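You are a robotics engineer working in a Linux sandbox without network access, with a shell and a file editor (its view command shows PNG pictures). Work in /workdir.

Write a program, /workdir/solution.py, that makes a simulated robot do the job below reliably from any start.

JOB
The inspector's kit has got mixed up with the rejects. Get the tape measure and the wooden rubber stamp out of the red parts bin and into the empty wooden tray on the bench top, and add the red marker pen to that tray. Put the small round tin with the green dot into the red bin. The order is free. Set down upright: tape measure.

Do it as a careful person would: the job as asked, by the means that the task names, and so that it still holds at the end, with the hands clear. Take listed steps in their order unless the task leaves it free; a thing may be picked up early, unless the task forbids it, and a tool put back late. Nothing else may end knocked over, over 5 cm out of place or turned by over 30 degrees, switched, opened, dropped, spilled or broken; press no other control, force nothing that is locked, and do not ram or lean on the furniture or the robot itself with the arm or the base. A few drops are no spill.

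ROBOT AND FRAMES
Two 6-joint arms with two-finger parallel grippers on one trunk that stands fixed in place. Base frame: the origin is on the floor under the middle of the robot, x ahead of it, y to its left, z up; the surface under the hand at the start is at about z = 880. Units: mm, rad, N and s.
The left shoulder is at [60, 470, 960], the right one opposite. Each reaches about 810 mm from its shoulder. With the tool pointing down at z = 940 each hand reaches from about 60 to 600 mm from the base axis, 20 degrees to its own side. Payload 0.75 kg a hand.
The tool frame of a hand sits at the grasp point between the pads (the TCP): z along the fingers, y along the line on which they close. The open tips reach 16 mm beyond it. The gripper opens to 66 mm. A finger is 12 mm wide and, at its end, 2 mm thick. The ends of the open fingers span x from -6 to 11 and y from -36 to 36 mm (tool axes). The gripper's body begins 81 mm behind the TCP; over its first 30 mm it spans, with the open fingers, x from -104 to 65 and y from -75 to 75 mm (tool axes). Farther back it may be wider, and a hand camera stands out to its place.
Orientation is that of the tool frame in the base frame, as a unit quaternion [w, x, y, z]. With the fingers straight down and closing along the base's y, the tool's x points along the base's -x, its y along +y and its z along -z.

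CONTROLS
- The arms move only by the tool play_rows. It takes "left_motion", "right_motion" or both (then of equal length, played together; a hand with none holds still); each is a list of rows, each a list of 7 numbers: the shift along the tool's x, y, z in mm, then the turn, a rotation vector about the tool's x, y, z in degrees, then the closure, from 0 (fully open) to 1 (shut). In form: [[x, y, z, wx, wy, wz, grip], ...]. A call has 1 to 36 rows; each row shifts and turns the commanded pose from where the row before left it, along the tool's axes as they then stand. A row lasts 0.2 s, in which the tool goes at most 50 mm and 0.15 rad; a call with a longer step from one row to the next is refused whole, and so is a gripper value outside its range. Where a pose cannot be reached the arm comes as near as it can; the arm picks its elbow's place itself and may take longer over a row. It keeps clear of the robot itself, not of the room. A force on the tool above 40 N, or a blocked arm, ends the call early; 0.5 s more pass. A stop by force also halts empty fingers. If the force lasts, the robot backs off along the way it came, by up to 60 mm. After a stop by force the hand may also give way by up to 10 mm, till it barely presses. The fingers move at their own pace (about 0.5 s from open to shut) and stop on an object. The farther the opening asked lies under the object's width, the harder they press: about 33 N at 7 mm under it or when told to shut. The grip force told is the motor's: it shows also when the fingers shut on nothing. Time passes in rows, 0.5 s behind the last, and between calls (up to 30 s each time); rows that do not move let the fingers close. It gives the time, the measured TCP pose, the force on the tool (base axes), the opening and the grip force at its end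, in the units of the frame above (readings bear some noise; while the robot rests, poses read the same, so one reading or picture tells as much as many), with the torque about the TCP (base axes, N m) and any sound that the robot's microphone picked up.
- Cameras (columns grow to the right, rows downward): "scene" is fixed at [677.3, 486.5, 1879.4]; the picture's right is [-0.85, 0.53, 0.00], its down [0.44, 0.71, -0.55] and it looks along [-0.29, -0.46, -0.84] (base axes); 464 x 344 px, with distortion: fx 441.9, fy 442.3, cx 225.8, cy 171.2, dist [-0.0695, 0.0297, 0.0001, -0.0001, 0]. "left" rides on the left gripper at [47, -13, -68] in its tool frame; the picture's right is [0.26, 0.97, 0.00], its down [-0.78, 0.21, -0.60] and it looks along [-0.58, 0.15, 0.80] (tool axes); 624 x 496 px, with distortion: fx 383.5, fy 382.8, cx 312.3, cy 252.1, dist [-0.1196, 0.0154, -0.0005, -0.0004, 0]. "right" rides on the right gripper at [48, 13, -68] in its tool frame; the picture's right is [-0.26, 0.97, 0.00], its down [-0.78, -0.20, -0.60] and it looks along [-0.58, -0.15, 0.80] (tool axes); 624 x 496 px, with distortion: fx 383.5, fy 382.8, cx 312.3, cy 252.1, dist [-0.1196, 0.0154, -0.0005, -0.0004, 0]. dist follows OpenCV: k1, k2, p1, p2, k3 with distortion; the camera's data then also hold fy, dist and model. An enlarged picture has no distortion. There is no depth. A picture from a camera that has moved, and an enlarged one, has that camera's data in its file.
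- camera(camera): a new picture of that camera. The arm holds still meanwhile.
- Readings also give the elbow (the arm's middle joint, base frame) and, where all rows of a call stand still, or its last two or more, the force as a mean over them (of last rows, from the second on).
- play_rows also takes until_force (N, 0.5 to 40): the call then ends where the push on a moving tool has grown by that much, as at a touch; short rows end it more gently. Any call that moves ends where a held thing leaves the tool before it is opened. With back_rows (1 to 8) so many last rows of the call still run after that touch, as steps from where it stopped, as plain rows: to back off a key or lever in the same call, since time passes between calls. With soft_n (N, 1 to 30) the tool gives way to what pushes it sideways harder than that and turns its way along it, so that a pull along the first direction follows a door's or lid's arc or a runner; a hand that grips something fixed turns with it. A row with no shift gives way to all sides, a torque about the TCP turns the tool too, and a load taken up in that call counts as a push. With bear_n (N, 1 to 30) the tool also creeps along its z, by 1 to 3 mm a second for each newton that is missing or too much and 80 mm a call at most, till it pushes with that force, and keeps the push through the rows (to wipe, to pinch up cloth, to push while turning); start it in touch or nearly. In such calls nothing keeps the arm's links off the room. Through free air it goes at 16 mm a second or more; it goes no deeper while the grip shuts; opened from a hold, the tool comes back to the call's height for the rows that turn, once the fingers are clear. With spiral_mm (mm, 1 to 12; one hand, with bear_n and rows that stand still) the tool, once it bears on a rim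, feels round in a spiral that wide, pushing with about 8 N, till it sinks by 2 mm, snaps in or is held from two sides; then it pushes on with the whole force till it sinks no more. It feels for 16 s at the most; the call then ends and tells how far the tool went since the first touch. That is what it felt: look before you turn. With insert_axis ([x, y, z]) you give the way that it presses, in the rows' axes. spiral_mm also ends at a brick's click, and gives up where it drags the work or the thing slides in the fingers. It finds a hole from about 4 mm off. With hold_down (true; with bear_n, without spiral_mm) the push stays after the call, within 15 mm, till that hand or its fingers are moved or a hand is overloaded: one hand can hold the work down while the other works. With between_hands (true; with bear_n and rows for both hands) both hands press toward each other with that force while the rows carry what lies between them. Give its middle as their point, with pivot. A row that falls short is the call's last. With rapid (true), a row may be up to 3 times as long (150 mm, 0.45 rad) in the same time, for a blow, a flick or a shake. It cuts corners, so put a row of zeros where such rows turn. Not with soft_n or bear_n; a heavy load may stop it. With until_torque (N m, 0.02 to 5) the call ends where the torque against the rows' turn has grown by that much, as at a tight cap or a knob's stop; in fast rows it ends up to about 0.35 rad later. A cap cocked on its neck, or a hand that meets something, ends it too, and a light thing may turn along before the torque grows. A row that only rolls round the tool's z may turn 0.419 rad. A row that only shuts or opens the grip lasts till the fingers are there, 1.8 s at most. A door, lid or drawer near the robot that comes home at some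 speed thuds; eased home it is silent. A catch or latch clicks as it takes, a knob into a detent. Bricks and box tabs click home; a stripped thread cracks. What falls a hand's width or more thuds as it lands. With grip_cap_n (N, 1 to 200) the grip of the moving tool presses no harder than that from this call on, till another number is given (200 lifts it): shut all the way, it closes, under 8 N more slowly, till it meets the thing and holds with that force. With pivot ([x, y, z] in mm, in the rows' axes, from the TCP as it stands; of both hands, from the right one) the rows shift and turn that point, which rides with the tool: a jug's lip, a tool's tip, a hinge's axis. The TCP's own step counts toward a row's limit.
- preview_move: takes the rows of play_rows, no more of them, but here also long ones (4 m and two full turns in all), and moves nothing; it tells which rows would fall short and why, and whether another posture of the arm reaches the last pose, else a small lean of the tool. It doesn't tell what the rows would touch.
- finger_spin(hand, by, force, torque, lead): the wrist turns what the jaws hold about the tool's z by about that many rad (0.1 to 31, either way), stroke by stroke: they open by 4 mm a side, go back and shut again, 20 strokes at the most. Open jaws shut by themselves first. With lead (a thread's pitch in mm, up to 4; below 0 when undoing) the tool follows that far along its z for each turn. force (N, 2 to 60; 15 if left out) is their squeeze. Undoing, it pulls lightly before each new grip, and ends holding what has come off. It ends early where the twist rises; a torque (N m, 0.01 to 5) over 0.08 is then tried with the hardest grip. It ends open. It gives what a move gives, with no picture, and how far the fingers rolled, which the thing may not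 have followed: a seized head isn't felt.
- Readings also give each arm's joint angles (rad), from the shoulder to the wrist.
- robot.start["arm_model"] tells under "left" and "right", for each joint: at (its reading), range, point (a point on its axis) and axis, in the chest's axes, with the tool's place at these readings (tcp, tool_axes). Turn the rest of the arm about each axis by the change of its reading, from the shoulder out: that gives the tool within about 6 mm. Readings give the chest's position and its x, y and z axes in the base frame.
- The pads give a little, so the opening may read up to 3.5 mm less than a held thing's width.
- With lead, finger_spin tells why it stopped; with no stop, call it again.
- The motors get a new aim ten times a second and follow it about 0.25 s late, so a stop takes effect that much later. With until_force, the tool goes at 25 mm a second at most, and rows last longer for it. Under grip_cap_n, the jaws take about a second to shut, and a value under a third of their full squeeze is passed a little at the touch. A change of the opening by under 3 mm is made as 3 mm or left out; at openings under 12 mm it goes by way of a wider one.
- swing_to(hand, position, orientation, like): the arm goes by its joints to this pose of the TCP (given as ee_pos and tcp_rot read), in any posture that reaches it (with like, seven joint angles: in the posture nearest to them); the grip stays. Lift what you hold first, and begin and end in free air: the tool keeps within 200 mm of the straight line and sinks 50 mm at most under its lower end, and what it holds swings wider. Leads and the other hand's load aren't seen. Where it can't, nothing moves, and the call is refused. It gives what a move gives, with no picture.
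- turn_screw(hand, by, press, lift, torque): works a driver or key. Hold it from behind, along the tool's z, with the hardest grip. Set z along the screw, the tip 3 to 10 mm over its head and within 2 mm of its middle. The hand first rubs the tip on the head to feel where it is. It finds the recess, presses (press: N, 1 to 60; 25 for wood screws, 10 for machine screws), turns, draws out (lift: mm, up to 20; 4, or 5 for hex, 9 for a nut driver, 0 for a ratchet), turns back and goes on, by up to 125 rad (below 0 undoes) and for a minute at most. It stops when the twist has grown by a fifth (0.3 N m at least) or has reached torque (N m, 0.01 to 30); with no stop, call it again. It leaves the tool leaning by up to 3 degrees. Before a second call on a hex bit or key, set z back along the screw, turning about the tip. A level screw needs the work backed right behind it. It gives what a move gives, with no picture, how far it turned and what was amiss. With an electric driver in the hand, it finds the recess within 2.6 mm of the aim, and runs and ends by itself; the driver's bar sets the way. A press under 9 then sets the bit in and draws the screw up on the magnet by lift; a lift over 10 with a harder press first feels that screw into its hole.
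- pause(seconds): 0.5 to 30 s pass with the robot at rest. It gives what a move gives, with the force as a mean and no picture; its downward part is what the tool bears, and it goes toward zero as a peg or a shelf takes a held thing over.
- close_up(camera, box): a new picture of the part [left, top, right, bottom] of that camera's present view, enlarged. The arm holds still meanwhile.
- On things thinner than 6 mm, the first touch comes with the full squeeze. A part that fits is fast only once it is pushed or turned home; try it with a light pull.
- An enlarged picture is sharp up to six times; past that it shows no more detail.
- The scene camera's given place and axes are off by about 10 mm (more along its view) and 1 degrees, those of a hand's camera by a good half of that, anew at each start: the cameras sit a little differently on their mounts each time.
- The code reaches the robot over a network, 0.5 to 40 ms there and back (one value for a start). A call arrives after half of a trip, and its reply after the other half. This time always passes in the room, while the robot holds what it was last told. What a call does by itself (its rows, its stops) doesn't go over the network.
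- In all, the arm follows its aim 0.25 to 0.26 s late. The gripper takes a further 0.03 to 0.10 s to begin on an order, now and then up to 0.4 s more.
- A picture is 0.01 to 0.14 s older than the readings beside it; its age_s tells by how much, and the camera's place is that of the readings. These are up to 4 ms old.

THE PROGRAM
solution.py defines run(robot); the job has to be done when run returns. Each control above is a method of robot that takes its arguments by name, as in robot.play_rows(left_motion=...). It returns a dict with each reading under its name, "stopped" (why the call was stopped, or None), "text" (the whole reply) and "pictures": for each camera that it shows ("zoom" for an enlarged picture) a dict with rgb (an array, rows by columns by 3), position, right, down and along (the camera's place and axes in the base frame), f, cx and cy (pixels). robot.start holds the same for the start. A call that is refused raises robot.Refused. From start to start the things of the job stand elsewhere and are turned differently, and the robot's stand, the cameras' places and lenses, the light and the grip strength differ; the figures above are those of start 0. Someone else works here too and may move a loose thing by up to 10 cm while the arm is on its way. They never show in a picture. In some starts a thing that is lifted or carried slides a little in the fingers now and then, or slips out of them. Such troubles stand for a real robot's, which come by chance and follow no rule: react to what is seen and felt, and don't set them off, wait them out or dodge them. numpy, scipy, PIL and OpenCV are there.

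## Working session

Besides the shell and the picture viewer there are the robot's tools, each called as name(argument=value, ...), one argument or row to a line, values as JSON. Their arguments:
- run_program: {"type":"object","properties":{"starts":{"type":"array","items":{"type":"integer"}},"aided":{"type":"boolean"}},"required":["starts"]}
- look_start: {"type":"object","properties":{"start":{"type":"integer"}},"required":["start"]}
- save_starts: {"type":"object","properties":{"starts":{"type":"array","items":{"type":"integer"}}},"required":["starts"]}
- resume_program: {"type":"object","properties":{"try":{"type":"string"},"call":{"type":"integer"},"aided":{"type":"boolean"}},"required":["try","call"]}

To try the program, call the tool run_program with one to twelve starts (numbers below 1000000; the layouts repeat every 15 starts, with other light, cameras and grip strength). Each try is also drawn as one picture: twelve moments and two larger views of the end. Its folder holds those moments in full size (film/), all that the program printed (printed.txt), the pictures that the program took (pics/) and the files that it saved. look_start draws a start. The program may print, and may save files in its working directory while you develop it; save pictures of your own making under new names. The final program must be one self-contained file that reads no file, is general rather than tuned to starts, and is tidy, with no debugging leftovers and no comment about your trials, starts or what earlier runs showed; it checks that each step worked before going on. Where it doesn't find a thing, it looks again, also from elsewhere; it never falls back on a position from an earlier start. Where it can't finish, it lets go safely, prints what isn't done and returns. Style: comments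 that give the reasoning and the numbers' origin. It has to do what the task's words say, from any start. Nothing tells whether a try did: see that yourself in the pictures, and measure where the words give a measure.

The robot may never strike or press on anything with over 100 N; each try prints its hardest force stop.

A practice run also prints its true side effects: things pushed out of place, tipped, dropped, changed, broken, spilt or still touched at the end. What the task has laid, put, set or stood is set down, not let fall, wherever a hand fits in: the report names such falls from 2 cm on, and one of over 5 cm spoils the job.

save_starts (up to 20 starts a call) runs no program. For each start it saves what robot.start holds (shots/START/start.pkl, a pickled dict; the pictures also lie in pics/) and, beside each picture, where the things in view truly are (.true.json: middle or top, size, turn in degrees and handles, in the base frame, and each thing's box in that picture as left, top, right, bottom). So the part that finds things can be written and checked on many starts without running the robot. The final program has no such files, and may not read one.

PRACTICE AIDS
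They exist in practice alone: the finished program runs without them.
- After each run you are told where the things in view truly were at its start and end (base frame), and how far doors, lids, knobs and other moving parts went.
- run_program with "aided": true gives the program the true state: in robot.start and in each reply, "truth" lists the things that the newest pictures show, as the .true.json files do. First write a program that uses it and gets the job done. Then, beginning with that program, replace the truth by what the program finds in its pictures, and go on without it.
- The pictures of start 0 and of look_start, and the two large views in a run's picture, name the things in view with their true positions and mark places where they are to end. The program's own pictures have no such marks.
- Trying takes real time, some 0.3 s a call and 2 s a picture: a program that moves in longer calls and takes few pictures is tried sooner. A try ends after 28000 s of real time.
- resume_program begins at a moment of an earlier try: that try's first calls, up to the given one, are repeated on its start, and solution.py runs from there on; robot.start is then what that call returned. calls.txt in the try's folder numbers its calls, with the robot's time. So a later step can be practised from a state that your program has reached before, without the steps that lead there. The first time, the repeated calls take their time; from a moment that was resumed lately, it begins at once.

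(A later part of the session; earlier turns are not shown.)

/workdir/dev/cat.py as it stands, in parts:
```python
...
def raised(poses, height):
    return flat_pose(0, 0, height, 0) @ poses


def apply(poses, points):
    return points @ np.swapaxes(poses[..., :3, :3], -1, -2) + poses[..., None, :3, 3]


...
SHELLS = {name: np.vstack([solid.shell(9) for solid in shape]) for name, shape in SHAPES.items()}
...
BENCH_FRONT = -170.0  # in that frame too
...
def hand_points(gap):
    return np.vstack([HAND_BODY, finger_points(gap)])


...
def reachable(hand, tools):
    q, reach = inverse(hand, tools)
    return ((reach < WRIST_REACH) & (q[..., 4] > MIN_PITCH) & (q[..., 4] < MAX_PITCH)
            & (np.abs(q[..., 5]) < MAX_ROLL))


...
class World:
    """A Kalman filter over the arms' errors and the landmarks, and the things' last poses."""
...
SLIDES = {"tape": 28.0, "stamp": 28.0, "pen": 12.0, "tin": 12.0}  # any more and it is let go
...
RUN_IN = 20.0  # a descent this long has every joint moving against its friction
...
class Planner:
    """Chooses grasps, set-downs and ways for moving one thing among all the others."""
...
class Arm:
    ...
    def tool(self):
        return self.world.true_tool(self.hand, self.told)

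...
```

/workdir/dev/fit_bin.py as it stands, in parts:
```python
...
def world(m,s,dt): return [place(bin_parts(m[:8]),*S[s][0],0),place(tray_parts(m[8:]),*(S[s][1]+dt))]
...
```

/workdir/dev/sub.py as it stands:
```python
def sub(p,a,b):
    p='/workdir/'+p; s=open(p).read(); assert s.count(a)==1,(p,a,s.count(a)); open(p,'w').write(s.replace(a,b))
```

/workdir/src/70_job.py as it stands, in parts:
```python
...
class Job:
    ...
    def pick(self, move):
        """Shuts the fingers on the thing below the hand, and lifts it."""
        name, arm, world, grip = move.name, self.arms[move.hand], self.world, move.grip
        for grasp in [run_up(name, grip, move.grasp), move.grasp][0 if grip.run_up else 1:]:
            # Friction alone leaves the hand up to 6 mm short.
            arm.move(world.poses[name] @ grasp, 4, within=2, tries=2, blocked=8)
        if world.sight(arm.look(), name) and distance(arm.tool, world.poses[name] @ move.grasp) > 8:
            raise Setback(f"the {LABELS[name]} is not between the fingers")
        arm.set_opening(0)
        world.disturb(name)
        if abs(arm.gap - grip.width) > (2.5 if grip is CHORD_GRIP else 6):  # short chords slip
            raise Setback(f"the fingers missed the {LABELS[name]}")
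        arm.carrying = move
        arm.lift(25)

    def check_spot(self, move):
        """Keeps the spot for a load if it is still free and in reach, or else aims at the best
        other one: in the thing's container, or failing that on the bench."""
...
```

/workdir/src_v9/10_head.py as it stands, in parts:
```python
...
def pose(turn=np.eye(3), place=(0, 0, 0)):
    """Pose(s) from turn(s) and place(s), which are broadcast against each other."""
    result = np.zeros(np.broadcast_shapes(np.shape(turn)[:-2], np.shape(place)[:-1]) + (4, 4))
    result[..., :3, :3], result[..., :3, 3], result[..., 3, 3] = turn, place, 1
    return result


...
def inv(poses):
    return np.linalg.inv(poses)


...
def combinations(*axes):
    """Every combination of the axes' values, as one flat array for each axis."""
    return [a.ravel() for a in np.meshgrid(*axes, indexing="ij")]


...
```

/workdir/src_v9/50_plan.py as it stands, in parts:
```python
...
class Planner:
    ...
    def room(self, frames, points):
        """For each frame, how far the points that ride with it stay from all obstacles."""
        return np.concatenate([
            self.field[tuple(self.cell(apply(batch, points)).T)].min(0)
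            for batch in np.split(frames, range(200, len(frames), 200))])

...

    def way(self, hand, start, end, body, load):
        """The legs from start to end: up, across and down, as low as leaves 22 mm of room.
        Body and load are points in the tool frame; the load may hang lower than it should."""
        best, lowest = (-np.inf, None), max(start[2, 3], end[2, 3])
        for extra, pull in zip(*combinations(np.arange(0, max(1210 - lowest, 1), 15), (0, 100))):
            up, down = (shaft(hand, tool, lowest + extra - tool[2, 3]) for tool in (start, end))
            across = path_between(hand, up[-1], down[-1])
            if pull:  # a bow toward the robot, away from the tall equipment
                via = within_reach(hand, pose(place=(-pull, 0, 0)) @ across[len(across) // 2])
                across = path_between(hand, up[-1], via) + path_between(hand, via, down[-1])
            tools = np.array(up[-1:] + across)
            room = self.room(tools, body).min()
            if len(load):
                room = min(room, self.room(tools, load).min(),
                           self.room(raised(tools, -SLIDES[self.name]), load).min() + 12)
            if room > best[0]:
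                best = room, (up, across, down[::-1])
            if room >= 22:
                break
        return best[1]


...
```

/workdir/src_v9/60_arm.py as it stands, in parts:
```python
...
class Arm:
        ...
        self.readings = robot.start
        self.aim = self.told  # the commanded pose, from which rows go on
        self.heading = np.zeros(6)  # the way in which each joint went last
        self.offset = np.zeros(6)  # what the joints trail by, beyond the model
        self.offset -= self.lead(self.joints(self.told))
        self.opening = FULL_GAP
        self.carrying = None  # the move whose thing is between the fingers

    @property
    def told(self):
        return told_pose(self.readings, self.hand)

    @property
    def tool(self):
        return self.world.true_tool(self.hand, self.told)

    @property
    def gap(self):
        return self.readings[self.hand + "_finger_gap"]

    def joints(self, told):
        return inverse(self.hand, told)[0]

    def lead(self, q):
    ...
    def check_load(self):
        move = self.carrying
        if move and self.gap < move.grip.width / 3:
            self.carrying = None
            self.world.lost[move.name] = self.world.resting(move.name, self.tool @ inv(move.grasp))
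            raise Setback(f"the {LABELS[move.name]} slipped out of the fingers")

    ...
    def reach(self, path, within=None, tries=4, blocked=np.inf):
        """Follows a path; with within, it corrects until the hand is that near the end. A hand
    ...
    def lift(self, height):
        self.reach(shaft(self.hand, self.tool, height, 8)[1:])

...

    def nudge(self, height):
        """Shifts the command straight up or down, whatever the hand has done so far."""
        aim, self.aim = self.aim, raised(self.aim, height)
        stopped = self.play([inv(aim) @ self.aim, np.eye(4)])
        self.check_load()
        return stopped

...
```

```bash
cd /workdir && cp -r src src_v10 && PYTHONPATH=dev python3 - <<'E'
from sub import sub
sub('src/50_plan.py','''    def way(self, hand, start, end, body, load):
''','''    def way_inland(self, hand, start, points):
        """A level leg away from the bench's front edge, at most as far as the bin's middle, on
        which these points in the tool frame keep 12 mm of room. It may be empty."""
        anchor, legs = self.world.anchor, []
        lengths = np.arange(15, -(inv(anchor) @ start)[0, 3], 15)
        for slant in (0, 0.5, -0.5):
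            tools = pose(place=np.outer(lengths, anchor[:3, :2] @ [1, slant])) @ start
            legs.append(list(takewhile(
                lambda tool: reachable(hand, tool) and self.room(tool[None], points) > 12, tools)))
        return max(legs, key=len)

    def way(self, hand, start, end, body, load):
''')
sub('src/50_plan.py','''        for extra, pull in zip(*combinations(np.arange(0, max(1210 - lowest, 1), 15), (0, 100))):
''','''        pulls = [0] if len(load) else [0, 100]  # a load has to stay over the bench
        for extra, pull in zip(*combinations(np.arange(0, max(1210 - lowest, 1), 15), pulls)):
''')
E
head -30 src/10_head.py; grep -n "def pose" -A12 src/*.py | head -20; grep -n "def hand_points" -A8 src/*.py; sed -n 1,30p dev/t71.py
```

```text
"""Sort the inspector's kit: tape measure, stamp and marker into the tray, tin into the bin.

The arms read their own pose some degrees off and the cameras sit loosely, so the program
first calibrates itself: each hand camera against its own fingers, and each arm against the
outlines of the bin and the tray. Things are found by fitting their shapes to colour maps.
Every pick and set-down is planned with a model of the hand, checked by a picture and by the
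finger gap, and planned anew from fresh pictures whenever the scene is not as expected.

Units are mm, rad and N; poses are 4 x 4 matrices in the base frame.
"""
from collections import Counter, namedtuple
from copy import copy
from functools import cached_property, reduce

import cv2
import numpy as np
from scipy.spatial import ConvexHull
from scipy.spatial.transform import Rotation

BENCH_Z = 880.0  # given with the job; what is left of it goes into each arm's calibration
HANDS = ("left", "right")


# ---------------------------------------------------------------------------------- geometry

def rot(vector):
    return Rotation.from_rotvec(vector).as_matrix()


def rotvec(matrix):
src/10_head.py:45:def pose(turn=np.eye(3), place=(0, 0, 0)):
src/10_head.py-46-    """Pose(s) from turn(s) and place(s), which are broadcast against each other."""
src/10_head.py-47-    result = np.zeros(np.broadcast_shapes(np.shape(turn)[:-2], np.shape(place)[:-1]) + (4, 4))
src/10_head.py-48-    result[..., :3, :3], result[..., :3, 3], result[..., 3, 3] = turn, place, 1
src/10_head.py-49-    return result
src/10_head.py-50-
src/10_head.py-51-
src/10_head.py-52-def flat_pose(x, y, z, yaw):
src/10_head.py-53-    return pose(about(2, yaw), np.stack(np.broadcast_arrays(x, y, z), -1))
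src/10_head.py-54-
src/10_head.py-55-
src/10_head.py-56-def raised(poses, height):
src/10_head.py-57-    return flat_pose(0, 0, height, 0) @ poses
src/20_models.py:111:def hand_points(gap):
src/20_models.py-112-    return np.vstack([HAND_BODY, finger_points(gap)])
src/20_models.py-113-
src/20_models.py-114-
src/20_models.py-115-# -------------------------------------------------------------------------------- kinematics
src/20_models.py-116-# Link lengths and ranges are those of robot.start["arm_model"]. The joints are: waist,
src/20_models.py-117-# shoulder, elbow, forearm roll, wrist pitch, wrist roll. The left arm's turns are mirrored.
src/20_models.py-118-
src/20_models.py-119-MIRROR = {"left": -1.0, "right": 1.0}
from common import *
import cat, sys
from multiprocessing import Pool
from t70 import cases
def job(run):
    R=cases(run); out=[]; past=[]
    for r in R:
        w,v=revive(r); t=r['t']; w.unsettled={'tape'}; w.poses.pop('tape',None); w.lost['tape']=np.eye(4)
        px=v.project(np.array([t['centre']],float))[0]
        if not(20<px[0]<600 and 20<px[1]<470): continue
        if past and (np.linalg.norm(np.subtract(t['centre'],past[-1][2]['centre']))>6): past=[]
        seen=[]; w.best_of=lambda name,vs:(seen.extend(vs),max(vs,key=lambda x:x.quality))[1]
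        w.find(v,'tape'); c=[]
        for vd in seen[1:]:
            if vd.quality<0.8: continue
            old=[w.matcher(pv,'tape',[vd.frame],0).judge(vd.frame) for _,pv,_ in past[-3:]]
            c.append((vd.frame,vd.quality,vd.share,[(o.quality,o.share) for o in old]))
        out.append((run,r['n'],t,c)); past.append((w,v,t))
    pickle.dump(out,open(f'/workdir/dev/mv_{run}.pkl','wb')); return run,len(out)
if __name__=='__main__':
    with Pool(2) as p:
        for s in p.imap_unordered(job,sys.argv[1:]): print(s,flush=True)
```

```bash
cd /workdir && PYTHONPATH=dev python3 - <<'E'
from sub import sub
sub('src/10_head.py','''from functools import cached_property, reduce
''','''from functools import cached_property, reduce
from itertools import takewhile
''')
E
grep -n "def revive" -A14 dev/*.py | head -30; cat > dev/t81.py <<'E'
from common import *
import cat
def world_of(blob):
    d=pickle.loads(blob); w=World.__new__(World); w.__dict__.update(d); return w,d
class U(pickle.Unpickler):
    def find_class(s,m,n): return getattr(cat,n) if hasattr(cat,n) and not m.startswith(('numpy','scipy','coll','builtins')) else super().find_class(m,n)
import io
def load(b): return U(io.BytesIO(b)).load()
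for f in sorted(glob.glob('../runs/03[57]_*/calls.pkl')+glob.glob('../runs/027_*/calls.pkl')):
    W=[c[1][0] for c in pickle.load(open(f,'rb')) if c[0]=='world']; prev=None; out=[]
    for n,hand,gap,blob in W:
        d=load(blob); w=World.__new__(World); w.__dict__.update(d)
        if d['carrying'] and prev is not None and not prev[1]['carrying']:
            cost,name,hand,grasp,spot=d['carrying']; pw=prev[0]
            if name in pw.poses:
                P=Planner(pw,name); start=raised(pw.poses[name]@grasp,25); end=raised(spot@grasp,SLIDES[name]+RUN_IN)
                ld=apply(inv(grasp),SHELLS[name]); body=hand_points(gap)
                def room(legs):
                    t=np.array(legs[0][-1:]+legs[1]); return min(P.room(t,body).min(),P.room(t,ld).min(),P.room(raised(t,-SLIDES[name]),ld).min()+12),t[:,2,3].max()
                r,z=room(P.way(hand,start,end,body,ld)); s=f'{name} r{r:.0f} z{z:.0f}'
                if name=='tin':
                    leg=P.way_inland(hand,start,np.vstack([body,ld])); m=lambda t:(inv(pw.anchor)@t)[0,3]-BENCH_FRONT
                    s+=f' margin {m(start):.0f}'
                    if leg: r,z=room(P.way(hand,leg[-1],end,body,ld)); s+=f'>{m(leg[-1]):.0f} dy{leg[-1][1,3]-start[1,3]:.0f} r{r:.0f} z{z:.0f}'
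                out.append(s)
        prev=(w,d)
    print(f.split('/')[2][4:],' | '.join(out))
E
cd dev && python3 t81.py
```

```text
dev/common.py:43:def revive(r,load=True):
dev/common.py-44-    w=World(); w.__dict__.update(pickle.loads(r['world'])); h=r['hand']; w.lost=dict(w.lost)
dev/common.py-45-    v=View(r['pic'],w.greys[h]); v.hand=h; v.gap=r['gap']
dev/common.py-46-    v.told_tool=v.camera@inv(w.told_mounts[h]) if hasattr(w,'told_mounts') else w.told
dev/common.py-47-    v.camera=w.mounts[h]; v.free=v.valid&~v.mask(finger_corners(r['gap'],-55)+root_corners(r['gap']),4)
dev/common.py-48-    c=getattr(w,'carrying',None)
dev/common.py-49-    if c and load: v.covered=v.mask(bodies_of(c[1],inv(c[3])),30)
dev/common.py-50-    v.camera=w.camera(v); return w,v
dev/common.py-51-def true_frame(w,name,t):
dev/common.py-52-    c,yaw,tilt,fz=t
dev/common.py-53-    if tilt>8 and name!='pen': return None
dev/common.py-54-    f=flat_pose(c[0],c[1],880.,np.radians(yaw+90*(name in LANDMARKS))); f=w.resting(name,f)
dev/common.py-55-    return f if abs(middle_of(name,f)[2]-c[2])<5 else None
start220 pen r28 z955 | tape r27 z1094 | tape r24 z1097 | stamp r30 z1123 | stamp r22 z1106 | stamp r22 z1085 | tin r30 z1055 margin 119>164 dy0 r30 z1055
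start221 pen r28 z955 | stamp r22 z1106 | stamp r30 z1108 | tape r30 z1113 | tape r23 z998
start222 pen r28 z955 | stamp r30 z978 | tape r22 z1094 | tape r30 z1104
start223 pen r28 z955 | tape r30 z1107 | stamp r30 z1115
start224 pen r28 z955 | stamp r24 z1106 | stamp r30 z1108
start225 pen r28 z955 | stamp r27 z1118 | tape r30 z1113 | tape r22 z1077 | tin r30 z1055 margin 46>166 dy-0 r30 z1055
start226 pen r28 z955 | tape r27 z1094 | tape r30 z1114 | stamp r30 z1115 | tin r30 z1055 margin 207
start227 pen r28 z955 | stamp r27 z1113 | tin r30 z1055 margin 81>156 dy-0 r30 z1055
start230 pen r27 z955 | stamp r30 z1123
start231 pen r28 z955 | tape r27 z1094 | tape r22 z1097 | stamp r30 z1115 | tin r30 z1055 margin 131>161 dy-0 r30 z1055
start232 pen r28 z955 | tape r24 z1103 | stamp r30 z1115 | tin r30 z1055 margin 98>158 dy0 r30 z1055
start233 pen r28 z955 | stamp r30 z1113 | tape r27 z1094 | tape r30 z1114 | tin r27 z1070 margin 223
start234 pen r28 z955 | tape r27 z1094 | stamp r27 z1113 | tape r30 z1115 | tin r30 z1055 margin 65>155 dy0 r30 z1055
start235 pen r28 z955 | tape r22 z1094 | tape r22 z1097 | stamp r30 z1120 | stamp r22 z1085 | tin r28 z1055 margin 139>169 dy0 r28 z1055
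start236 pen r28 z955 | stamp r24 z1106 | stamp r30 z1108 | tape r30 z1113 | tape r27 z998 | tin r27 z1055 margin 200
start243 pen r28 z955 | tape r22 z1094 | tape r22 z1097 | stamp r24 z1106 | stamp r30 z1115 | tin r30 z1055 margin 55>160 dy0 r30 z1055
start244 pen r27 z970 | tape r27 z1094 | stamp r28 z1123 | tape r22 z1017 | tape r30 z956 | tape r30 z957 | tape r25 z972 | tape r30 z1097 | tin r30 z1055 margin 102>162 dy-0 r30 z1055
start245 pen r28 z955 | tape r30 z1103 | stamp r24 z1113 | tin r30 z1055 margin 131>161 dy-0 r30 z1055
start246 pen r28 z955 | tape r27 z1094 | tape r22 z1097 | stamp r30 z1115 | tin r30 z1055 margin 131>161 dy0 r30 z1055
start247 pen r27 z969 | tape r30 z1103 | stamp r30 z1115 | tin r30 z1055 margin 100>160 dy0 r30 z1055
start248 pen r28 z955 | tape r27 z1094 | tape r22 z1097 | stamp r27 z1113 | tin r27 z1070 margin 222
start249 pen r28 z955 | stamp r27 z1113 | tape r27 z1094 | tape r30 z1115 | tin r30 z1055 margin 65>155 dy0 r30 z1055
```

```bash
cd /workdir && PYTHONPATH=dev python3 - <<'E'
from sub import sub
sub('src/60_arm.py','''    def joints(self, told):
''','''    @property
    def load(self):
        """Points on the thing that is carried, in the tool frame."""
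        move = self.carrying
        return apply(inv(move.grasp), SHELLS[move.name]) if move else []

    def joints(self, told):
''')
sub('src/60_arm.py','''        move = self.carrying
        load = apply(inv(move.grasp), SHELLS[move.name]) if move else []
        up, across, down = Planner(self.world, move and move.name).way(
            self.hand, self.tool, goal, hand_points(self.gap), load)
''','''        up, across, down = Planner(self.world, self.carrying and self.carrying.name).way(
            self.hand, self.tool, goal, hand_points(self.gap), self.load)
''')
sub('src/60_arm.py','''    def nudge(self, height):
''','''    def go_inland(self):
        """Takes the load away from the bench's edge, at its present height."""
        leg = Planner(self.world, self.carrying.name).way_inland(
            self.hand, self.tool, np.vstack([hand_points(self.gap), self.load]))
        if leg:
            self.reach(leg)

    def nudge(self, height):
''')
sub('src/70_job.py','''        arm.carrying = move
        arm.lift(25)
''','''        arm.carrying = move
        arm.lift(25)
        if name == "tin":  # dropped from as high as the bin's walls, it could roll off the bench
            arm.go_inland()
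''')
E
./mk.sh final && awk 'length>100' solution.py | wc -l && diff solution_048.py solution.py
```

```text
1839 solution.py
0
13a14
> from itertools import takewhile
1314a1316,1326
>     def way_inland(self, hand, start, points):
>         """A level leg away from the bench's front edge, at most as far as the bin's middle, on
>         which these points in the tool frame keep 12 mm of room. It may be empty."""
>         anchor, legs = self.world.anchor, []
>         lengths = np.arange(15, -(inv(anchor) @ start)[0, 3], 15)
>         for slant in (0, 0.5, -0.5):
>             tools = pose(place=np.outer(lengths, anchor[:3, :2] @ [1, slant])) @ start
>             legs.append(list(takewhile(
>                 lambda tool: reachable(hand, tool) and self.room(tool[None], points) > 12, tools)))
>         return max(legs, key=len)
> 
1319c1331,1332
<         for extra, pull in zip(*combinations(np.arange(0, max(1210 - lowest, 1), 15), (0, 100))):
---
>         pulls = [0] if len(load) else [0, 100]  # a load has to stay over the bench
>         for extra, pull in zip(*combinations(np.arange(0, max(1210 - lowest, 1), 15), pulls)):
1409a1423,1428
>     @property
>     def load(self):
>         """Points on the thing that is carried, in the tool frame."""
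>         move = self.carrying
>         return apply(inv(move.grasp), SHELLS[move.name]) if move else []
> 
1499,1502c1518,1519
<         move = self.carrying
<         load = apply(inv(move.grasp), SHELLS[move.name]) if move else []
<         up, across, down = Planner(self.world, move and move.name).way(
<             self.hand, self.tool, goal, hand_points(self.gap), load)
---
>         up, across, down = Planner(self.world, self.carrying and self.carrying.name).way(
>             self.hand, self.tool, goal, hand_points(self.gap), self.load)
1510a1528,1534
>     def go_inland(self):
>         """Takes the load away from the bench's edge, at its present height."""
>         leg = Planner(self.world, self.carrying.name).way_inland(
>             self.hand, self.tool, np.vstack([hand_points(self.gap), self.load]))
>         if leg:
>             self.reach(leg)
> 
1674a1699,1700
>         if name == "tin":  # dropped from as high as the bin's walls, it could roll off the bench
>             arm.go_inland()
```

run_program(
  starts=[329,330,331,332,333,334,335,336,337,338],
)

```text
start 329: the program ran to its end; ended at 409 s after 207 calls; force stops 0; side effects: none; picture: runs/050_start329/film.png
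truly, at the start (base frame, mm): tape measure middle [380.0, 70.0, 917.0], turned -90.0 degrees; wooden tray top [377.0, -188.0, 884.0], turned -68.0 degrees; rubber stamp middle [465.0, 70.0, 923.0], turned -90.0 degrees; marker pen middle [314.0, -380.0, 889.0], turned 32.0 degrees; green-dot desiccant tin middle [343.0, 364.0, 887.0], turned -27.0 degrees; reject bin top [420.0, 70.0, 884.0], turned -90.0 degrees; empty wooden tray middle [377.0, -188.0, 893.0], turned -68.0 degrees; bench scale tare button middle [561.0, 370.0, 944.0], slid to -0.0 (shut 0.0, open 2.0); reject bin middle [420.0, 70.0, 942.0], turned -90.0 degrees; metal frame middle [700.0, -300.0, 1045.0], turned -90.0 degrees; brass cartridge middle [592.0, -300.0, 897.0], turned 3.0 degrees; brass cartridge middle [614.0, -300.0, 897.0], turned 3.0 degrees; left bench drawer middle [399.0, 450.0, 752.0], slid to 0.0 (shut 0.0, open 360.0)
truly, at the end (base frame, mm): tape measure middle [383.0, -157.0, 922.0], turned -159.0 degrees; wooden tray top [377.0, -188.0, 884.0], turned -68.0 degrees; rubber stamp middle [309.0, -198.0, 928.0], turned -159.0 degrees; marker pen middle [371.0, -216.0, 898.0], turned 22.0 degrees; green-dot desiccant tin middle [414.0, 82.0, 891.0], turned -42.0 degrees; reject bin top [420.0, 70.0, 884.0], turned -90.0 degrees; bench scale tare button middle [561.0, 370.0, 944.0], slid to -0.0 (shut 0.0, open 2.0); empty wooden tray middle [377.0, -188.0, 893.0], turned -68.0 degrees; brass cartridge middle [592.0, -560.0, 893.0], turned 3.0 degrees; brass cartridge middle [592.0, -300.0, 897.0], turned 3.0 degrees; brass cartridge middle [614.0, -560.0, 893.0], turned 3.0 degrees; left bench drawer middle [399.0, 450.0, 752.0], slid to 0.0 (shut 0.0, open 360.0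); right bench drawer middle [399.0, -450.0, 752.0], slid to 0.0 (shut 0.0, open 360.0); metal frame middle [700.0, -300.0, 1045.0], turned -90.0 degrees; brass cartridge middle [635.0, -560.0, 893.0], turned 3.0 degrees; brass cartridge middle [614.0, -300.0, 897.0], turned 3.0 degrees
truly, parts that move: bench scale tare button slides from 0 (shut) to 2 (open) mm: -0 at the start, -0 to -0 on the way, -0 at the end; left bench drawer slides from 0 (shut) to 360 (open) mm: 0 at the start, 0 to 0 on the way, 0 at the end; right bench drawer slides from 0 (shut) to 360 (open) mm: 0 at the start, 0 to 0 on the way, 0 at the end

start 330: the program ran to its end; ended at 447 s after 226 calls; force stops 1, the hardest at 40 N; side effects: none; picture: runs/050_start330/film.png
truly, at the start (base frame, mm): tape measure middle [380.0, 70.0, 917.0], turned -90.0 degrees; wooden tray top [449.0, -99.0, 884.0], turned 91.0 degrees; rubber stamp middle [465.0, 70.0, 923.0], turned -90.0 degrees; marker pen middle [453.0, -427.0, 889.0], turned 83.0 degrees; green-dot desiccant tin middle [296.0, 277.0, 887.0], turned -125.0 degrees; reject bin top [420.0, 70.0, 884.0], turned -90.0 degrees; bench scale tare button middle [561.0, 370.0, 944.0], slid to -0.0 (shut 0.0, open 2.0); brass cartridge middle [592.0, -560.0, 893.0], turned 3.0 degrees; brass cartridge middle [614.0, -560.0, 893.0], turned 3.0 degrees; right bench drawer middle [399.0, -450.0, 752.0], slid to 0.0 (shut 0.0, open 360.0); left bench drawer middle [399.0, 450.0, 752.0], slid to 0.0 (shut 0.0, open 360.0); brass cartridge middle [592.0, -300.0, 897.0], turned 3.0 degrees; metal frame middle [700.0, -300.0, 1045.0], turned -90.0 degrees; brass cartridge middle [635.0, -560.0, 893.0], turned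 3.0 degrees; lot card middle [600.0, 640.0, 881.0], turned -90.0 degrees; brass cartridge middle [614.0, -300.0, 897.0], turned 3.0 degrees
truly, at the end (base frame, mm): tape measure middle [390.0, -79.0, 922.0], turned -180.0 degrees; wooden tray top [449.0, -99.0, 884.0], turned 91.0 degrees; rubber stamp middle [477.0, -78.0, 928.0], turned 175.0 degrees; marker pen middle [443.0, -120.0, 898.0], turned -179.0 degrees; green-dot desiccant tin middle [409.0, 53.0, 891.0], turned -125.0 degrees; reject bin top [416.0, 72.0, 884.0], turned -90.0 degrees; bench scale tare button middle [561.0, 370.0, 944.0], slid to -0.0 (shut 0.0, open 2.0); brass cartridge middle [592.0, -300.0, 897.0], turned 3.0 degrees; left bench drawer middle [399.0, 450.0, 752.0], slid to 0.0 (shut 0.0, open 360.0); brass cartridge middle [592.0, -560.0, 893.0], turned 3.0 degrees; brass cartridge middle [614.0, -560.0, 893.0], turned 3.0 degrees; right bench drawer middle [399.0, -450.0, 752.0], slid to 0.0 (shut 0.0, open 360.0); metal frame middle [700.0, -300.0, 1045.0], turned -90.0 degrees; brass cartridge middle [614.0, -300.0, 897.0], turned 3.0 degrees; brass cartridge middle [635.0, -300.0, 897.0], turned 3.0 degrees; brass cartridge middle [635.0, -560.0, 893.0], turned 3.0 degrees
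truly, parts that move: bench scale tare button slides from 0 (shut) to 2 (open) mm: -0 at the start, -0 to -0 on the way, -0 at the end; right bench drawer slides from 0 (shut) to 360 (open) mm: 0 at the start, 0 to 0 on the way, 0 at the end; left bench drawer slides from 0 (shut) to 360 (open) mm: 0 at the start, 0 to 0 on the way, 0 at the end

start 331: the program ran to its end; ended at 339 s after 179 calls; force stops 0; side effects: none; picture: runs/050_start331/film.png
truly, at the start (base frame, mm): tape measure middle [430.0, 120.0, 917.0], turned -90.0 degrees; wooden tray top [399.0, -90.0, 884.0], turned 89.0 degrees; rubber stamp middle [515.0, 120.0, 923.0], turned -90.0 degrees; marker pen middle [409.0, -300.0, 889.0], turned 69.0 degrees; green-dot desiccant tin middle [434.0, 305.0, 887.0], turned -132.0 degrees; reject bin top [470.0, 120.0, 884.0], turned -90.0 degrees; empty wooden tray middle [399.0, -90.0, 893.0], turned 89.0 degrees; bench scale tare button middle [611.0, 420.0, 944.0], slid to -0.0 (shut 0.0, open 2.0); reject bin middle [470.0, 120.0, 942.0], turned -90.0 degrees
truly, at the end (base frame, mm): tape measure middle [409.0, -66.0, 922.0], turned -16.0 degrees; wooden tray top [399.0, -90.0, 884.0], turned 89.0 degrees; rubber stamp middle [320.0, -51.0, 928.0], turned 177.0 degrees; marker pen middle [394.0, -116.0, 898.0], turned -2.0 degrees; green-dot desiccant tin middle [480.0, 93.0, 891.0], turned 135.0 degrees; reject bin top [470.0, 120.0, 884.0], turned -90.0 degrees; bench scale tare button middle [611.0, 420.0, 944.0], slid to -0.0 (shut 0.0, open 2.0); reject bin middle [470.0, 120.0, 942.0], turned -90.0 degrees; brass cartridge middle [642.0, -510.0, 893.0], turned 3.0 degrees; right bench drawer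 middle [449.0, -400.0, 752.0], slid to 0.0 (shut 0.0, open 360.0); left bench drawer middle [449.0, 500.0, 752.0], slid to 0.0 (shut 0.0, open 360.0); brass cartridge middle [664.0, -510.0, 893.0], turned 3.0 degrees; brass cartridge middle [642.0, -250.0, 897.0], turned 3.0 degrees
truly, parts that move: bench scale tare button slides from 0 (shut) to 2 (open) mm: -0 at the start, -0 to -0 on the way, -0 at the end; right bench drawer slides from 0 (shut) to 360 (open) mm: 0 at the start, 0 to 0 on the way, 0 at the end; left bench drawer slides from 0 (shut) to 360 (open) mm: 0 at the start, 0 to 0 on the way, 0 at the end

start 332: the program ran to its end; ended at 1778 s after 664 calls; force stops 0; side effects: none; picture: runs/050_start332/film.png
truly, at the start (base frame, mm): tape measure middle [380.0, 120.0, 917.0], turned -90.0 degrees; wooden tray top [395.0, -69.0, 884.0], turned 76.0 degrees; rubber stamp middle [465.0, 120.0, 923.0], turned -90.0 degrees; marker pen middle [305.0, -327.0, 889.0], turned -4.0 degrees; green-dot desiccant tin middle [329.0, 369.0, 887.0], turned -78.0 degrees; reject bin top [420.0, 120.0, 884.0], turned -90.0 degrees; reject bin middle [420.0, 120.0, 942.0], turned -90.0 degrees; brass cartridge middle [592.0, -510.0, 893.0], turned 3.0 degrees; empty wooden tray middle [395.0, -69.0, 893.0], turned 76.0 degrees; brass cartridge middle [614.0, -510.0, 893.0], turned 3.0 degrees; right bench drawer middle [399.0, -400.0, 752.0], slid to 0.0 (shut 0.0, open 360.0); bench scale tare button middle [561.0, 420.0, 944.0], slid to -0.0 (shut 0.0, open 2.0); brass cartridge middle [635.0, -510.0, 893.0], turned 3.0 degrees; brass cartridge middle [657.0, -510.0, 893.0], turned 3.0 degrees
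truly, at the end (base frame, mm): tape measure middle [465.0, 279.0, 913.0], turned 31.0 degrees; wooden tray top [396.0, -70.0, 884.0], turned 76.0 degrees; rubber stamp middle [351.0, -35.0, 928.0], turned 169.0 degrees; marker pen middle [385.0, -91.0, 899.0], turned -14.0 degrees; green-dot desiccant tin middle [317.0, 282.0, 906.0], turned 162.0 degrees; reject bin top [419.0, 120.0, 884.0], turned -90.0 degrees; bench scale tare button middle [561.0, 420.0, 944.0], slid to -0.0 (shut 0.0, open 2.0); brass cartridge middle [592.0, -510.0, 893.0], turned 3.0 degrees; brass cartridge middle [614.0, -510.0, 893.0], turned 3.0 degrees; reject bin middle [419.0, 120.0, 942.0], turned -90.0 degrees; brass cartridge middle [592.0, -250.0, 897.0], turned 3.0 degrees; right bench drawer middle [399.0, -400.0, 752.0], slid to 0.0 (shut 0.0, open 360.0); left bench drawer middle [399.0, 500.0, 752.0], slid to 0.0 (shut 0.0, open 360.0); brass cartridge middle [635.0, -510.0, 893.0], turned 3.0 degrees; brass cartridge middle [657.0, -510.0, 893.0], turned 3.0 degrees; metal frame middle [700.0, -250.0, 1045.0], turned -90.0 degrees
truly, parts that move: right bench drawer slides from 0 (shut) to 360 (open) mm: 0 at the start, 0 to 0 on the way, 0 at the end; bench scale tare button slides from 0 (shut) to 2 (open) mm: -0 at the start, -0 to -0 on the way, -0 at the end; left bench drawer slides from 0 (shut) to 360 (open) mm: 0 at the start, 0 to 0 on the way, 0 at the end
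the marker pen lies otherwise than planned for
the marker pen is not where it was
the tape measure slipped out of the fingers
the tape measure slipped out of the fingers
the tape measure lies otherwise than planned for
the tape measure lies otherwise than planned for
the tape measure lies otherwise than planned for
the rubber stamp is not where it was
the tape measure lies otherwise than planned for
the tape measure is not between the fingers
the tape measure lies otherwise than planned for
the tape measure lies otherwise than planned for
the tape measure lies otherwise than planned for
the tin slipped out of the fingers
the tin slipped out of the fingers
Not done: the tape measure was not seen in its place in the tray.
Not done: the tin was not seen in its place in the bin.

start 333: the program ran to its end; ended at 430 s after 231 calls; force stops 9, the hardest at 40 N; side effects: none; picture: runs/050_start333/film.png
truly, at the start (base frame, mm): tape measure middle [380.0, 70.0, 917.0], turned -90.0 degrees; wooden tray top [420.0, -130.0, 884.0], turned -90.0 degrees; rubber stamp middle [465.0, 70.0, 923.0], turned -90.0 degrees; marker pen middle [496.0, -314.0, 889.0], turned -75.0 degrees; green-dot desiccant tin middle [304.0, 302.0, 887.0], turned -58.0 degrees; empty wooden tray middle [420.0, -130.0, 893.0], turned -90.0 degrees; bench scale tare button middle [562.0, 370.0, 944.0], slid to -0.0 (shut 0.0, open 2.0); reject bin middle [420.0, 70.0, 942.0], turned -90.0 degrees; metal frame middle [700.0, -300.0, 1045.0], turned -90.0 degrees; brass cartridge middle [592.0, -300.0, 897.0], turned 3.0 degrees; brass cartridge middle [614.0, -300.0, 897.0], turned 3.0 degrees
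truly, at the end (base frame, mm): tape measure middle [408.0, -115.0, 922.0], turned -14.0 degrees; wooden tray top [420.0, -131.0, 884.0], turned -90.0 degrees; rubber stamp middle [343.0, -105.0, 928.0], turned -117.0 degrees; marker pen middle [417.0, -156.0, 898.0], turned 0.0 degrees; green-dot desiccant tin middle [410.0, 52.0, 891.0], turned 107.0 degrees; reject bin top [418.0, 71.0, 884.0], turned -90.0 degrees; bench scale tare button middle [562.0, 370.0, 944.0], slid to -0.0 (shut 0.0, open 2.0); brass cartridge middle [592.0, -560.0, 893.0], turned 3.0 degrees; brass cartridge middle [592.0, -300.0, 897.0], turned 3.0 degrees; brass cartridge middle [613.0, -560.0, 893.0], turned 3.0 degrees; metal frame middle [700.0, -300.0, 1045.0], turned -90.0 degrees; right bench drawer middle [399.0, -450.0, 752.0], slid to 0.0 (shut 0.0, open 360.0); left bench drawer middle [399.0, 450.0, 752.0], slid to 0.0 (shut 0.0, open 360.0); brass cartridge middle [614.0, -300.0, 897.0], turned 3.0 degrees; brass cartridge middle [635.0, -560.0, 893.0], turned 3.0 degrees; brass cartridge middle [635.0, -300.0, 897.0], turned 3.0 degrees
truly, parts that move: bench scale tare button slides from 0 (shut) to 2 (open) mm: -0 at the start, -0 to -0 on the way, -0 at the end; right bench drawer slides from 0 (shut) to 360 (open) mm: 0 at the start, 0 to 0 on the way, 0 at the end; left bench drawer slides from 0 (shut) to 360 (open) mm: 0 at the start, 0 to 0 on the way, 0 at the end

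start 334: the program ran to its end; ended at 364 s after 178 calls; force stops 0; side effects: none; picture: runs/050_start334/film.png
truly, at the start (base frame, mm): tape measure middle [380.0, 70.0, 917.0], turned -90.0 degrees; wooden tray top [409.0, -111.0, 884.0], turned 99.0 degrees; rubber stamp middle [465.0, 70.0, 923.0], turned -90.0 degrees; marker pen middle [432.0, -421.0, 889.0], turned 138.0 degrees; green-dot desiccant tin middle [342.0, 317.0, 887.0], turned 131.0 degrees; empty wooden tray middle [409.0, -111.0, 893.0], turned 99.0 degrees; bench scale tare button middle [561.0, 370.0, 944.0], slid to -0.0 (shut 0.0, open 2.0); reject bin middle [420.0, 70.0, 942.0], turned -90.0 degrees; left bench drawer middle [399.0, 450.0, 752.0], slid to 0.0 (shut 0.0, open 360.0)
truly, at the end (base frame, mm): tape measure middle [337.0, -99.0, 922.0], turned -5.0 degrees; wooden tray top [409.0, -112.0, 884.0], turned 99.0 degrees; rubber stamp middle [412.0, -88.0, 928.0], turned 175.0 degrees; marker pen middle [418.0, -134.0, 898.0], turned -171.0 degrees; green-dot desiccant tin middle [410.0, 57.0, 891.0], turned 42.0 degrees; reject bin top [416.0, 72.0, 884.0], turned -90.0 degrees; bench scale tare button middle [561.0, 370.0, 944.0], slid to -0.0 (shut 0.0, open 2.0); brass cartridge middle [592.0, -300.0, 897.0], turned 3.0 degrees; brass cartridge middle [592.0, -560.0, 893.0], turned 3.0 degrees; brass cartridge middle [614.0, -560.0, 893.0], turned 3.0 degrees; right bench drawer middle [399.0, -450.0, 752.0], slid to 0.0 (shut 0.0, open 360.0); left bench drawer middle [399.0, 450.0, 752.0], slid to 0.0 (shut 0.0, open 360.0); metal frame middle [700.0, -300.0, 1045.0], turned -90.0 degrees; brass cartridge middle [614.0, -300.0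, 897.0], turned 3.0 degrees; brass cartridge middle [635.0, -300.0, 897.0], turned 3.0 degrees; brass cartridge middle [635.0, -560.0, 893.0], turned 3.0 degrees
truly, parts that move: bench scale tare button slides from 0 (shut) to 2 (open) mm: -0 at the start, -0 to -0 on the way, -0 at the end; left bench drawer slides from 0 (shut) to 360 (open) mm: 0 at the start, 0 to 0 on the way, 0 at the end; right bench drawer slides from 0 (shut) to 360 (open) mm: 0 at the start, 0 to 0 on the way, 0 at the end

start 335: the program ran to its end; ended at 308 s after 158 calls; force stops 1, the hardest at 40 N; side effects: none; picture: runs/050_start335/film.png
truly, at the start (base frame, mm): tape measure middle [430.0, 120.0, 917.0], turned -90.0 degrees; wooden tray top [418.0, -54.0, 884.0], turned 95.0 degrees; rubber stamp middle [515.0, 120.0, 923.0], turned -90.0 degrees; marker pen middle [497.0, -292.0, 889.0], turned -57.0 degrees; green-dot desiccant tin middle [374.0, 389.0, 887.0], turned -42.0 degrees; reject bin top [470.0, 120.0, 884.0], turned -90.0 degrees; reject bin middle [470.0, 120.0, 942.0], turned -90.0 degrees; empty wooden tray middle [418.0, -54.0, 893.0], turned 95.0 degrees; brass cartridge middle [642.0, -510.0, 893.0], turned 3.0 degrees; right bench drawer middle [449.0, -400.0, 752.0], slid to 0.0 (shut 0.0, open 360.0)
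truly, at the end (base frame, mm): tape measure middle [343.0, -28.0, 922.0], turned -174.0 degrees; wooden tray top [418.0, -54.0, 884.0], turned 95.0 degrees; rubber stamp middle [434.0, -25.0, 928.0], turned 171.0 degrees; marker pen middle [417.0, -78.0, 898.0], turned 5.0 degrees; green-dot desiccant tin middle [465.0, 91.0, 891.0], turned 165.0 degrees; reject bin top [470.0, 120.0, 884.0], turned -90.0 degrees; bench scale tare button middle [611.0, 420.0, 944.0], slid to -0.0 (shut 0.0, open 2.0); brass cartridge middle [642.0, -510.0, 893.0], turned 3.0 degrees; reject bin middle [470.0, 120.0, 942.0], turned -90.0 degrees; right bench drawer middle [449.0, -400.0, 752.0], slid to 0.0 (shut 0.0, open 360.0); left bench drawer middle [449.0, 500.0, 752.0], slid to 0.0 (shut 0.0, open 360.0); brass cartridge middle [664.0, -510.0, 893.0], turned 3.0 degrees; brass cartridge middle [642.0, -250.0, 897.0], turned 3.0 degrees; brass cartridge middle [685.0, -510.0, 893.0], turned 3.0 degrees
truly, parts that move: right bench drawer slides from 0 (shut) to 360 (open) mm: 0 at the start, 0 to 0 on the way, 0 at the end; bench scale tare button slides from 0 (shut) to 2 (open) mm: -0 at the start, -0 to -0 on the way, -0 at the end; left bench drawer slides from 0 (shut) to 360 (open) mm: 0 at the start, 0 to 0 on the way, 0 at the end
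the tin slipped out of the fingers

start 336: the program ran to its end; ended at 367 s after 194 calls; force stops 4, the hardest at 40 N; side effects: none; picture: runs/050_start336/film.png
truly, at the start (base frame, mm): tape measure middle [380.0, 70.0, 917.0], turned -90.0 degrees; wooden tray top [357.0, -126.0, 884.0], turned 77.0 degrees; rubber stamp middle [465.0, 70.0, 923.0], turned -90.0 degrees; marker pen middle [413.0, -321.0, 889.0], turned 81.0 degrees; green-dot desiccant tin middle [378.0, 352.0, 887.0], turned -130.0 degrees; empty wooden tray middle [357.0, -126.0, 893.0], turned 77.0 degrees; bench scale tare button middle [562.0, 370.0, 944.0], slid to -0.0 (shut 0.0, open 2.0); reject bin middle [420.0, 70.0, 942.0], turned -90.0 degrees
truly, at the end (base frame, mm): tape measure middle [366.0, -117.0, 922.0], turned -14.0 degrees; wooden tray top [357.0, -126.0, 884.0], turned 77.0 degrees; rubber stamp middle [285.0, -90.0, 928.0], turned -137.0 degrees; marker pen middle [363.0, -153.0, 898.0], turned -13.0 degrees; green-dot desiccant tin middle [399.0, 95.0, 891.0], turned -72.0 degrees; reject bin top [417.0, 70.0, 884.0], turned -90.0 degrees; bench scale tare button middle [562.0, 370.0, 944.0], slid to -0.0 (shut 0.0, open 2.0); brass cartridge middle [592.0, -300.0, 897.0], turned 3.0 degrees; brass cartridge middle [592.0, -560.0, 893.0], turned 3.0 degrees; brass cartridge middle [613.0, -560.0, 893.0], turned 3.0 degrees; left bench drawer middle [399.0, 450.0, 752.0], slid to 0.0 (shut 0.0, open 360.0); right bench drawer middle [399.0, -450.0, 752.0], slid to 0.0 (shut 0.0, open 360.0); metal frame middle [700.0, -300.0, 1045.0], turned -90.0 degrees; brass cartridge middle [614.0, -300.0, 897.0], turned 3.0 degrees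; brass cartridge middle [635.0, -300.0, 897.0], turned 3.0 degrees; brass cartridge middle [635.0, -560.0, 893.0], turned 3.0 degrees
truly, parts that move: bench scale tare button slides from 0 (shut) to 2 (open) mm: -0 at the start, -0 to -0 on the way, -0 at the end; right bench drawer slides from 0 (shut) to 360 (open) mm: 0 at the start, 0 to 0 on the way, 0 at the end; left bench drawer slides from 0 (shut) to 360 (open) mm: 0 at the start, 0 to 0 on the way, 0 at the end

start 337: the program ran to its end; ended at 304 s after 168 calls; force stops 0; side effects: none; picture: runs/050_start337/film.png
truly, at the start (base frame, mm): tape measure middle [380.0, 170.0, 917.0], turned -90.0 degrees; wooden tray top [420.0, -30.0, 884.0], turned -90.0 degrees; rubber stamp middle [465.0, 170.0, 923.0], turned -90.0 degrees; marker pen middle [364.0, -209.0, 889.0], turned -143.0 degrees; green-dot desiccant tin middle [350.0, 334.0, 887.0], turned 89.0 degrees; reject bin top [420.0, 170.0, 884.0], turned -90.0 degrees; reject bin middle [420.0, 170.0, 942.0], turned -90.0 degrees; empty wooden tray middle [420.0, -30.0, 893.0], turned -90.0 degrees; brass cartridge middle [592.0, -460.0, 893.0], turned 3.0 degrees; brass cartridge middle [614.0, -460.0, 893.0], turned 3.0 degrees; brass cartridge middle [635.0, -460.0, 893.0], turned 3.0 degrees; right bench drawer middle [399.0, -350.0, 752.0], slid to 0.0 (shut 0.0, open 360.0); brass cartridge middle [657.0, -460.0, 893.0], turned 3.0 degrees; brass cartridge middle [614.0, -660.0, 893.0], turned 3.0 degrees; brass cartridge middle [592.0, -660.0, 893.0], turned 3.0 degrees
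truly, at the end (base frame, mm): tape measure middle [353.0, -7.0, 922.0], turned -1.0 degrees; wooden tray top [420.0, -31.0, 884.0], turned -90.0 degrees; rubber stamp middle [436.0, 2.0, 928.0], turned -164.0 degrees; marker pen middle [426.0, -54.0, 898.0], turned 180.0 degrees; green-dot desiccant tin middle [422.0, 152.0, 891.0], turned 107.0 degrees; reject bin top [416.0, 172.0, 884.0], turned -90.0 degrees; reject bin middle [416.0, 172.0, 942.0], turned -90.0 degrees; brass cartridge middle [592.0, -460.0, 893.0], turned 3.0 degrees; brass cartridge middle [614.0, -460.0, 893.0], turned 3.0 degrees; brass cartridge middle [635.0, -460.0, 893.0], turned 3.0 degrees; right bench drawer middle [399.0, -350.0, 752.0], slid to 0.0 (shut 0.0, open 360.0); left bench drawer middle [399.0, 550.0, 752.0], slid to 0.0 (shut 0.0, open 360.0); brass cartridge middle [657.0, -460.0, 893.0], turned 3.0 degrees; brass cartridge middle [592.0, -200.0, 897.0], turned 3.0 degrees; lot 2208 steel can middle [696.0, 310.0, 971.0], turned 90.0 degrees; brass cartridge middle [678.0, -460.0, 893.0], turned 3.0 degrees
truly, parts that move: right bench drawer slides from 0 (shut) to 360 (open) mm: 0 at the start, 0 to 0 on the way, 0 at the end; left bench drawer slides from 0 (shut) to 360 (open) mm: 0 at the start, 0 to 0 on the way, 0 at the end; bench scale tare button slides from 0 (shut) to 2 (open) mm: -0 at the start, -0 to -0 on the way, -0 at the end
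the marker pen is not between the fingers
the marker pen is not where it was

start 338: the program ran to its end; ended at 347 s after 172 calls; force stops 0; side effects: none; picture: runs/050_start338/film.png
truly, at the start (base frame, mm): tape measure middle [380.0, 120.0, 917.0], turned -90.0 degrees; wooden tray top [420.0, -80.0, 884.0], turned -90.0 degrees; rubber stamp middle [465.0, 120.0, 923.0], turned -90.0 degrees; marker pen middle [473.0, -350.0, 889.0], turned -158.0 degrees; green-dot desiccant tin middle [472.0, 265.0, 887.0], turned -83.0 degrees; empty wooden tray middle [420.0, -80.0, 893.0], turned -90.0 degrees; bench scale tare button middle [561.0, 420.0, 944.0], slid to -0.0 (shut 0.0, open 2.0); reject bin middle [420.0, 120.0, 942.0], turned -90.0 degrees; left bench drawer middle [399.0, 500.0, 752.0], slid to 0.0 (shut 0.0, open 360.0)
truly, at the end (base frame, mm): tape measure middle [431.0, -55.0, 922.0], turned 1.0 degrees; wooden tray top [420.0, -80.0, 884.0], turned -90.0 degrees; rubber stamp middle [352.0, -38.0, 928.0], turned -176.0 degrees; marker pen middle [416.0, -102.0, 898.0], turned -180.0 degrees; green-dot desiccant tin middle [449.0, 85.0, 891.0], turned -99.0 degrees; reject bin top [421.0, 118.0, 884.0], turned -90.0 degrees; bench scale tare button middle [561.0, 420.0, 944.0], slid to -0.0 (shut 0.0, open 2.0); brass cartridge middle [592.0, -510.0, 893.0], turned 3.0 degrees; brass cartridge middle [614.0, -510.0, 893.0], turned 3.0 degrees; reject bin middle [421.0, 118.0, 942.0], turned -90.0 degrees; right bench drawer middle [399.0, -400.0, 752.0], slid to 0.0 (shut 0.0, open 360.0); left bench drawer middle [399.0, 500.0, 752.0], slid to 0.0 (shut 0.0, open 360.0); brass cartridge middle [635.0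, -510.0, 893.0], turned 3.0 degrees; brass cartridge middle [592.0, -250.0, 897.0], turned 3.0 degrees; brass cartridge middle [657.0, -510.0, 893.0], turned 3.0 degrees; metal frame middle [700.0, -250.0, 1045.0], turned -90.0 degrees
truly, parts that move: bench scale tare button slides from 0 (shut) to 2 (open) mm: -0 at the start, -0 to -0 on the way, -0 at the end; left bench drawer slides from 0 (shut) to 360 (open) mm: 0 at the start, 0 to 0 on the way, 0 at the end; right bench drawer slides from 0 (shut) to 360 (open) mm: 0 at the start, 0 to 0 on the way, 0 at the end
```

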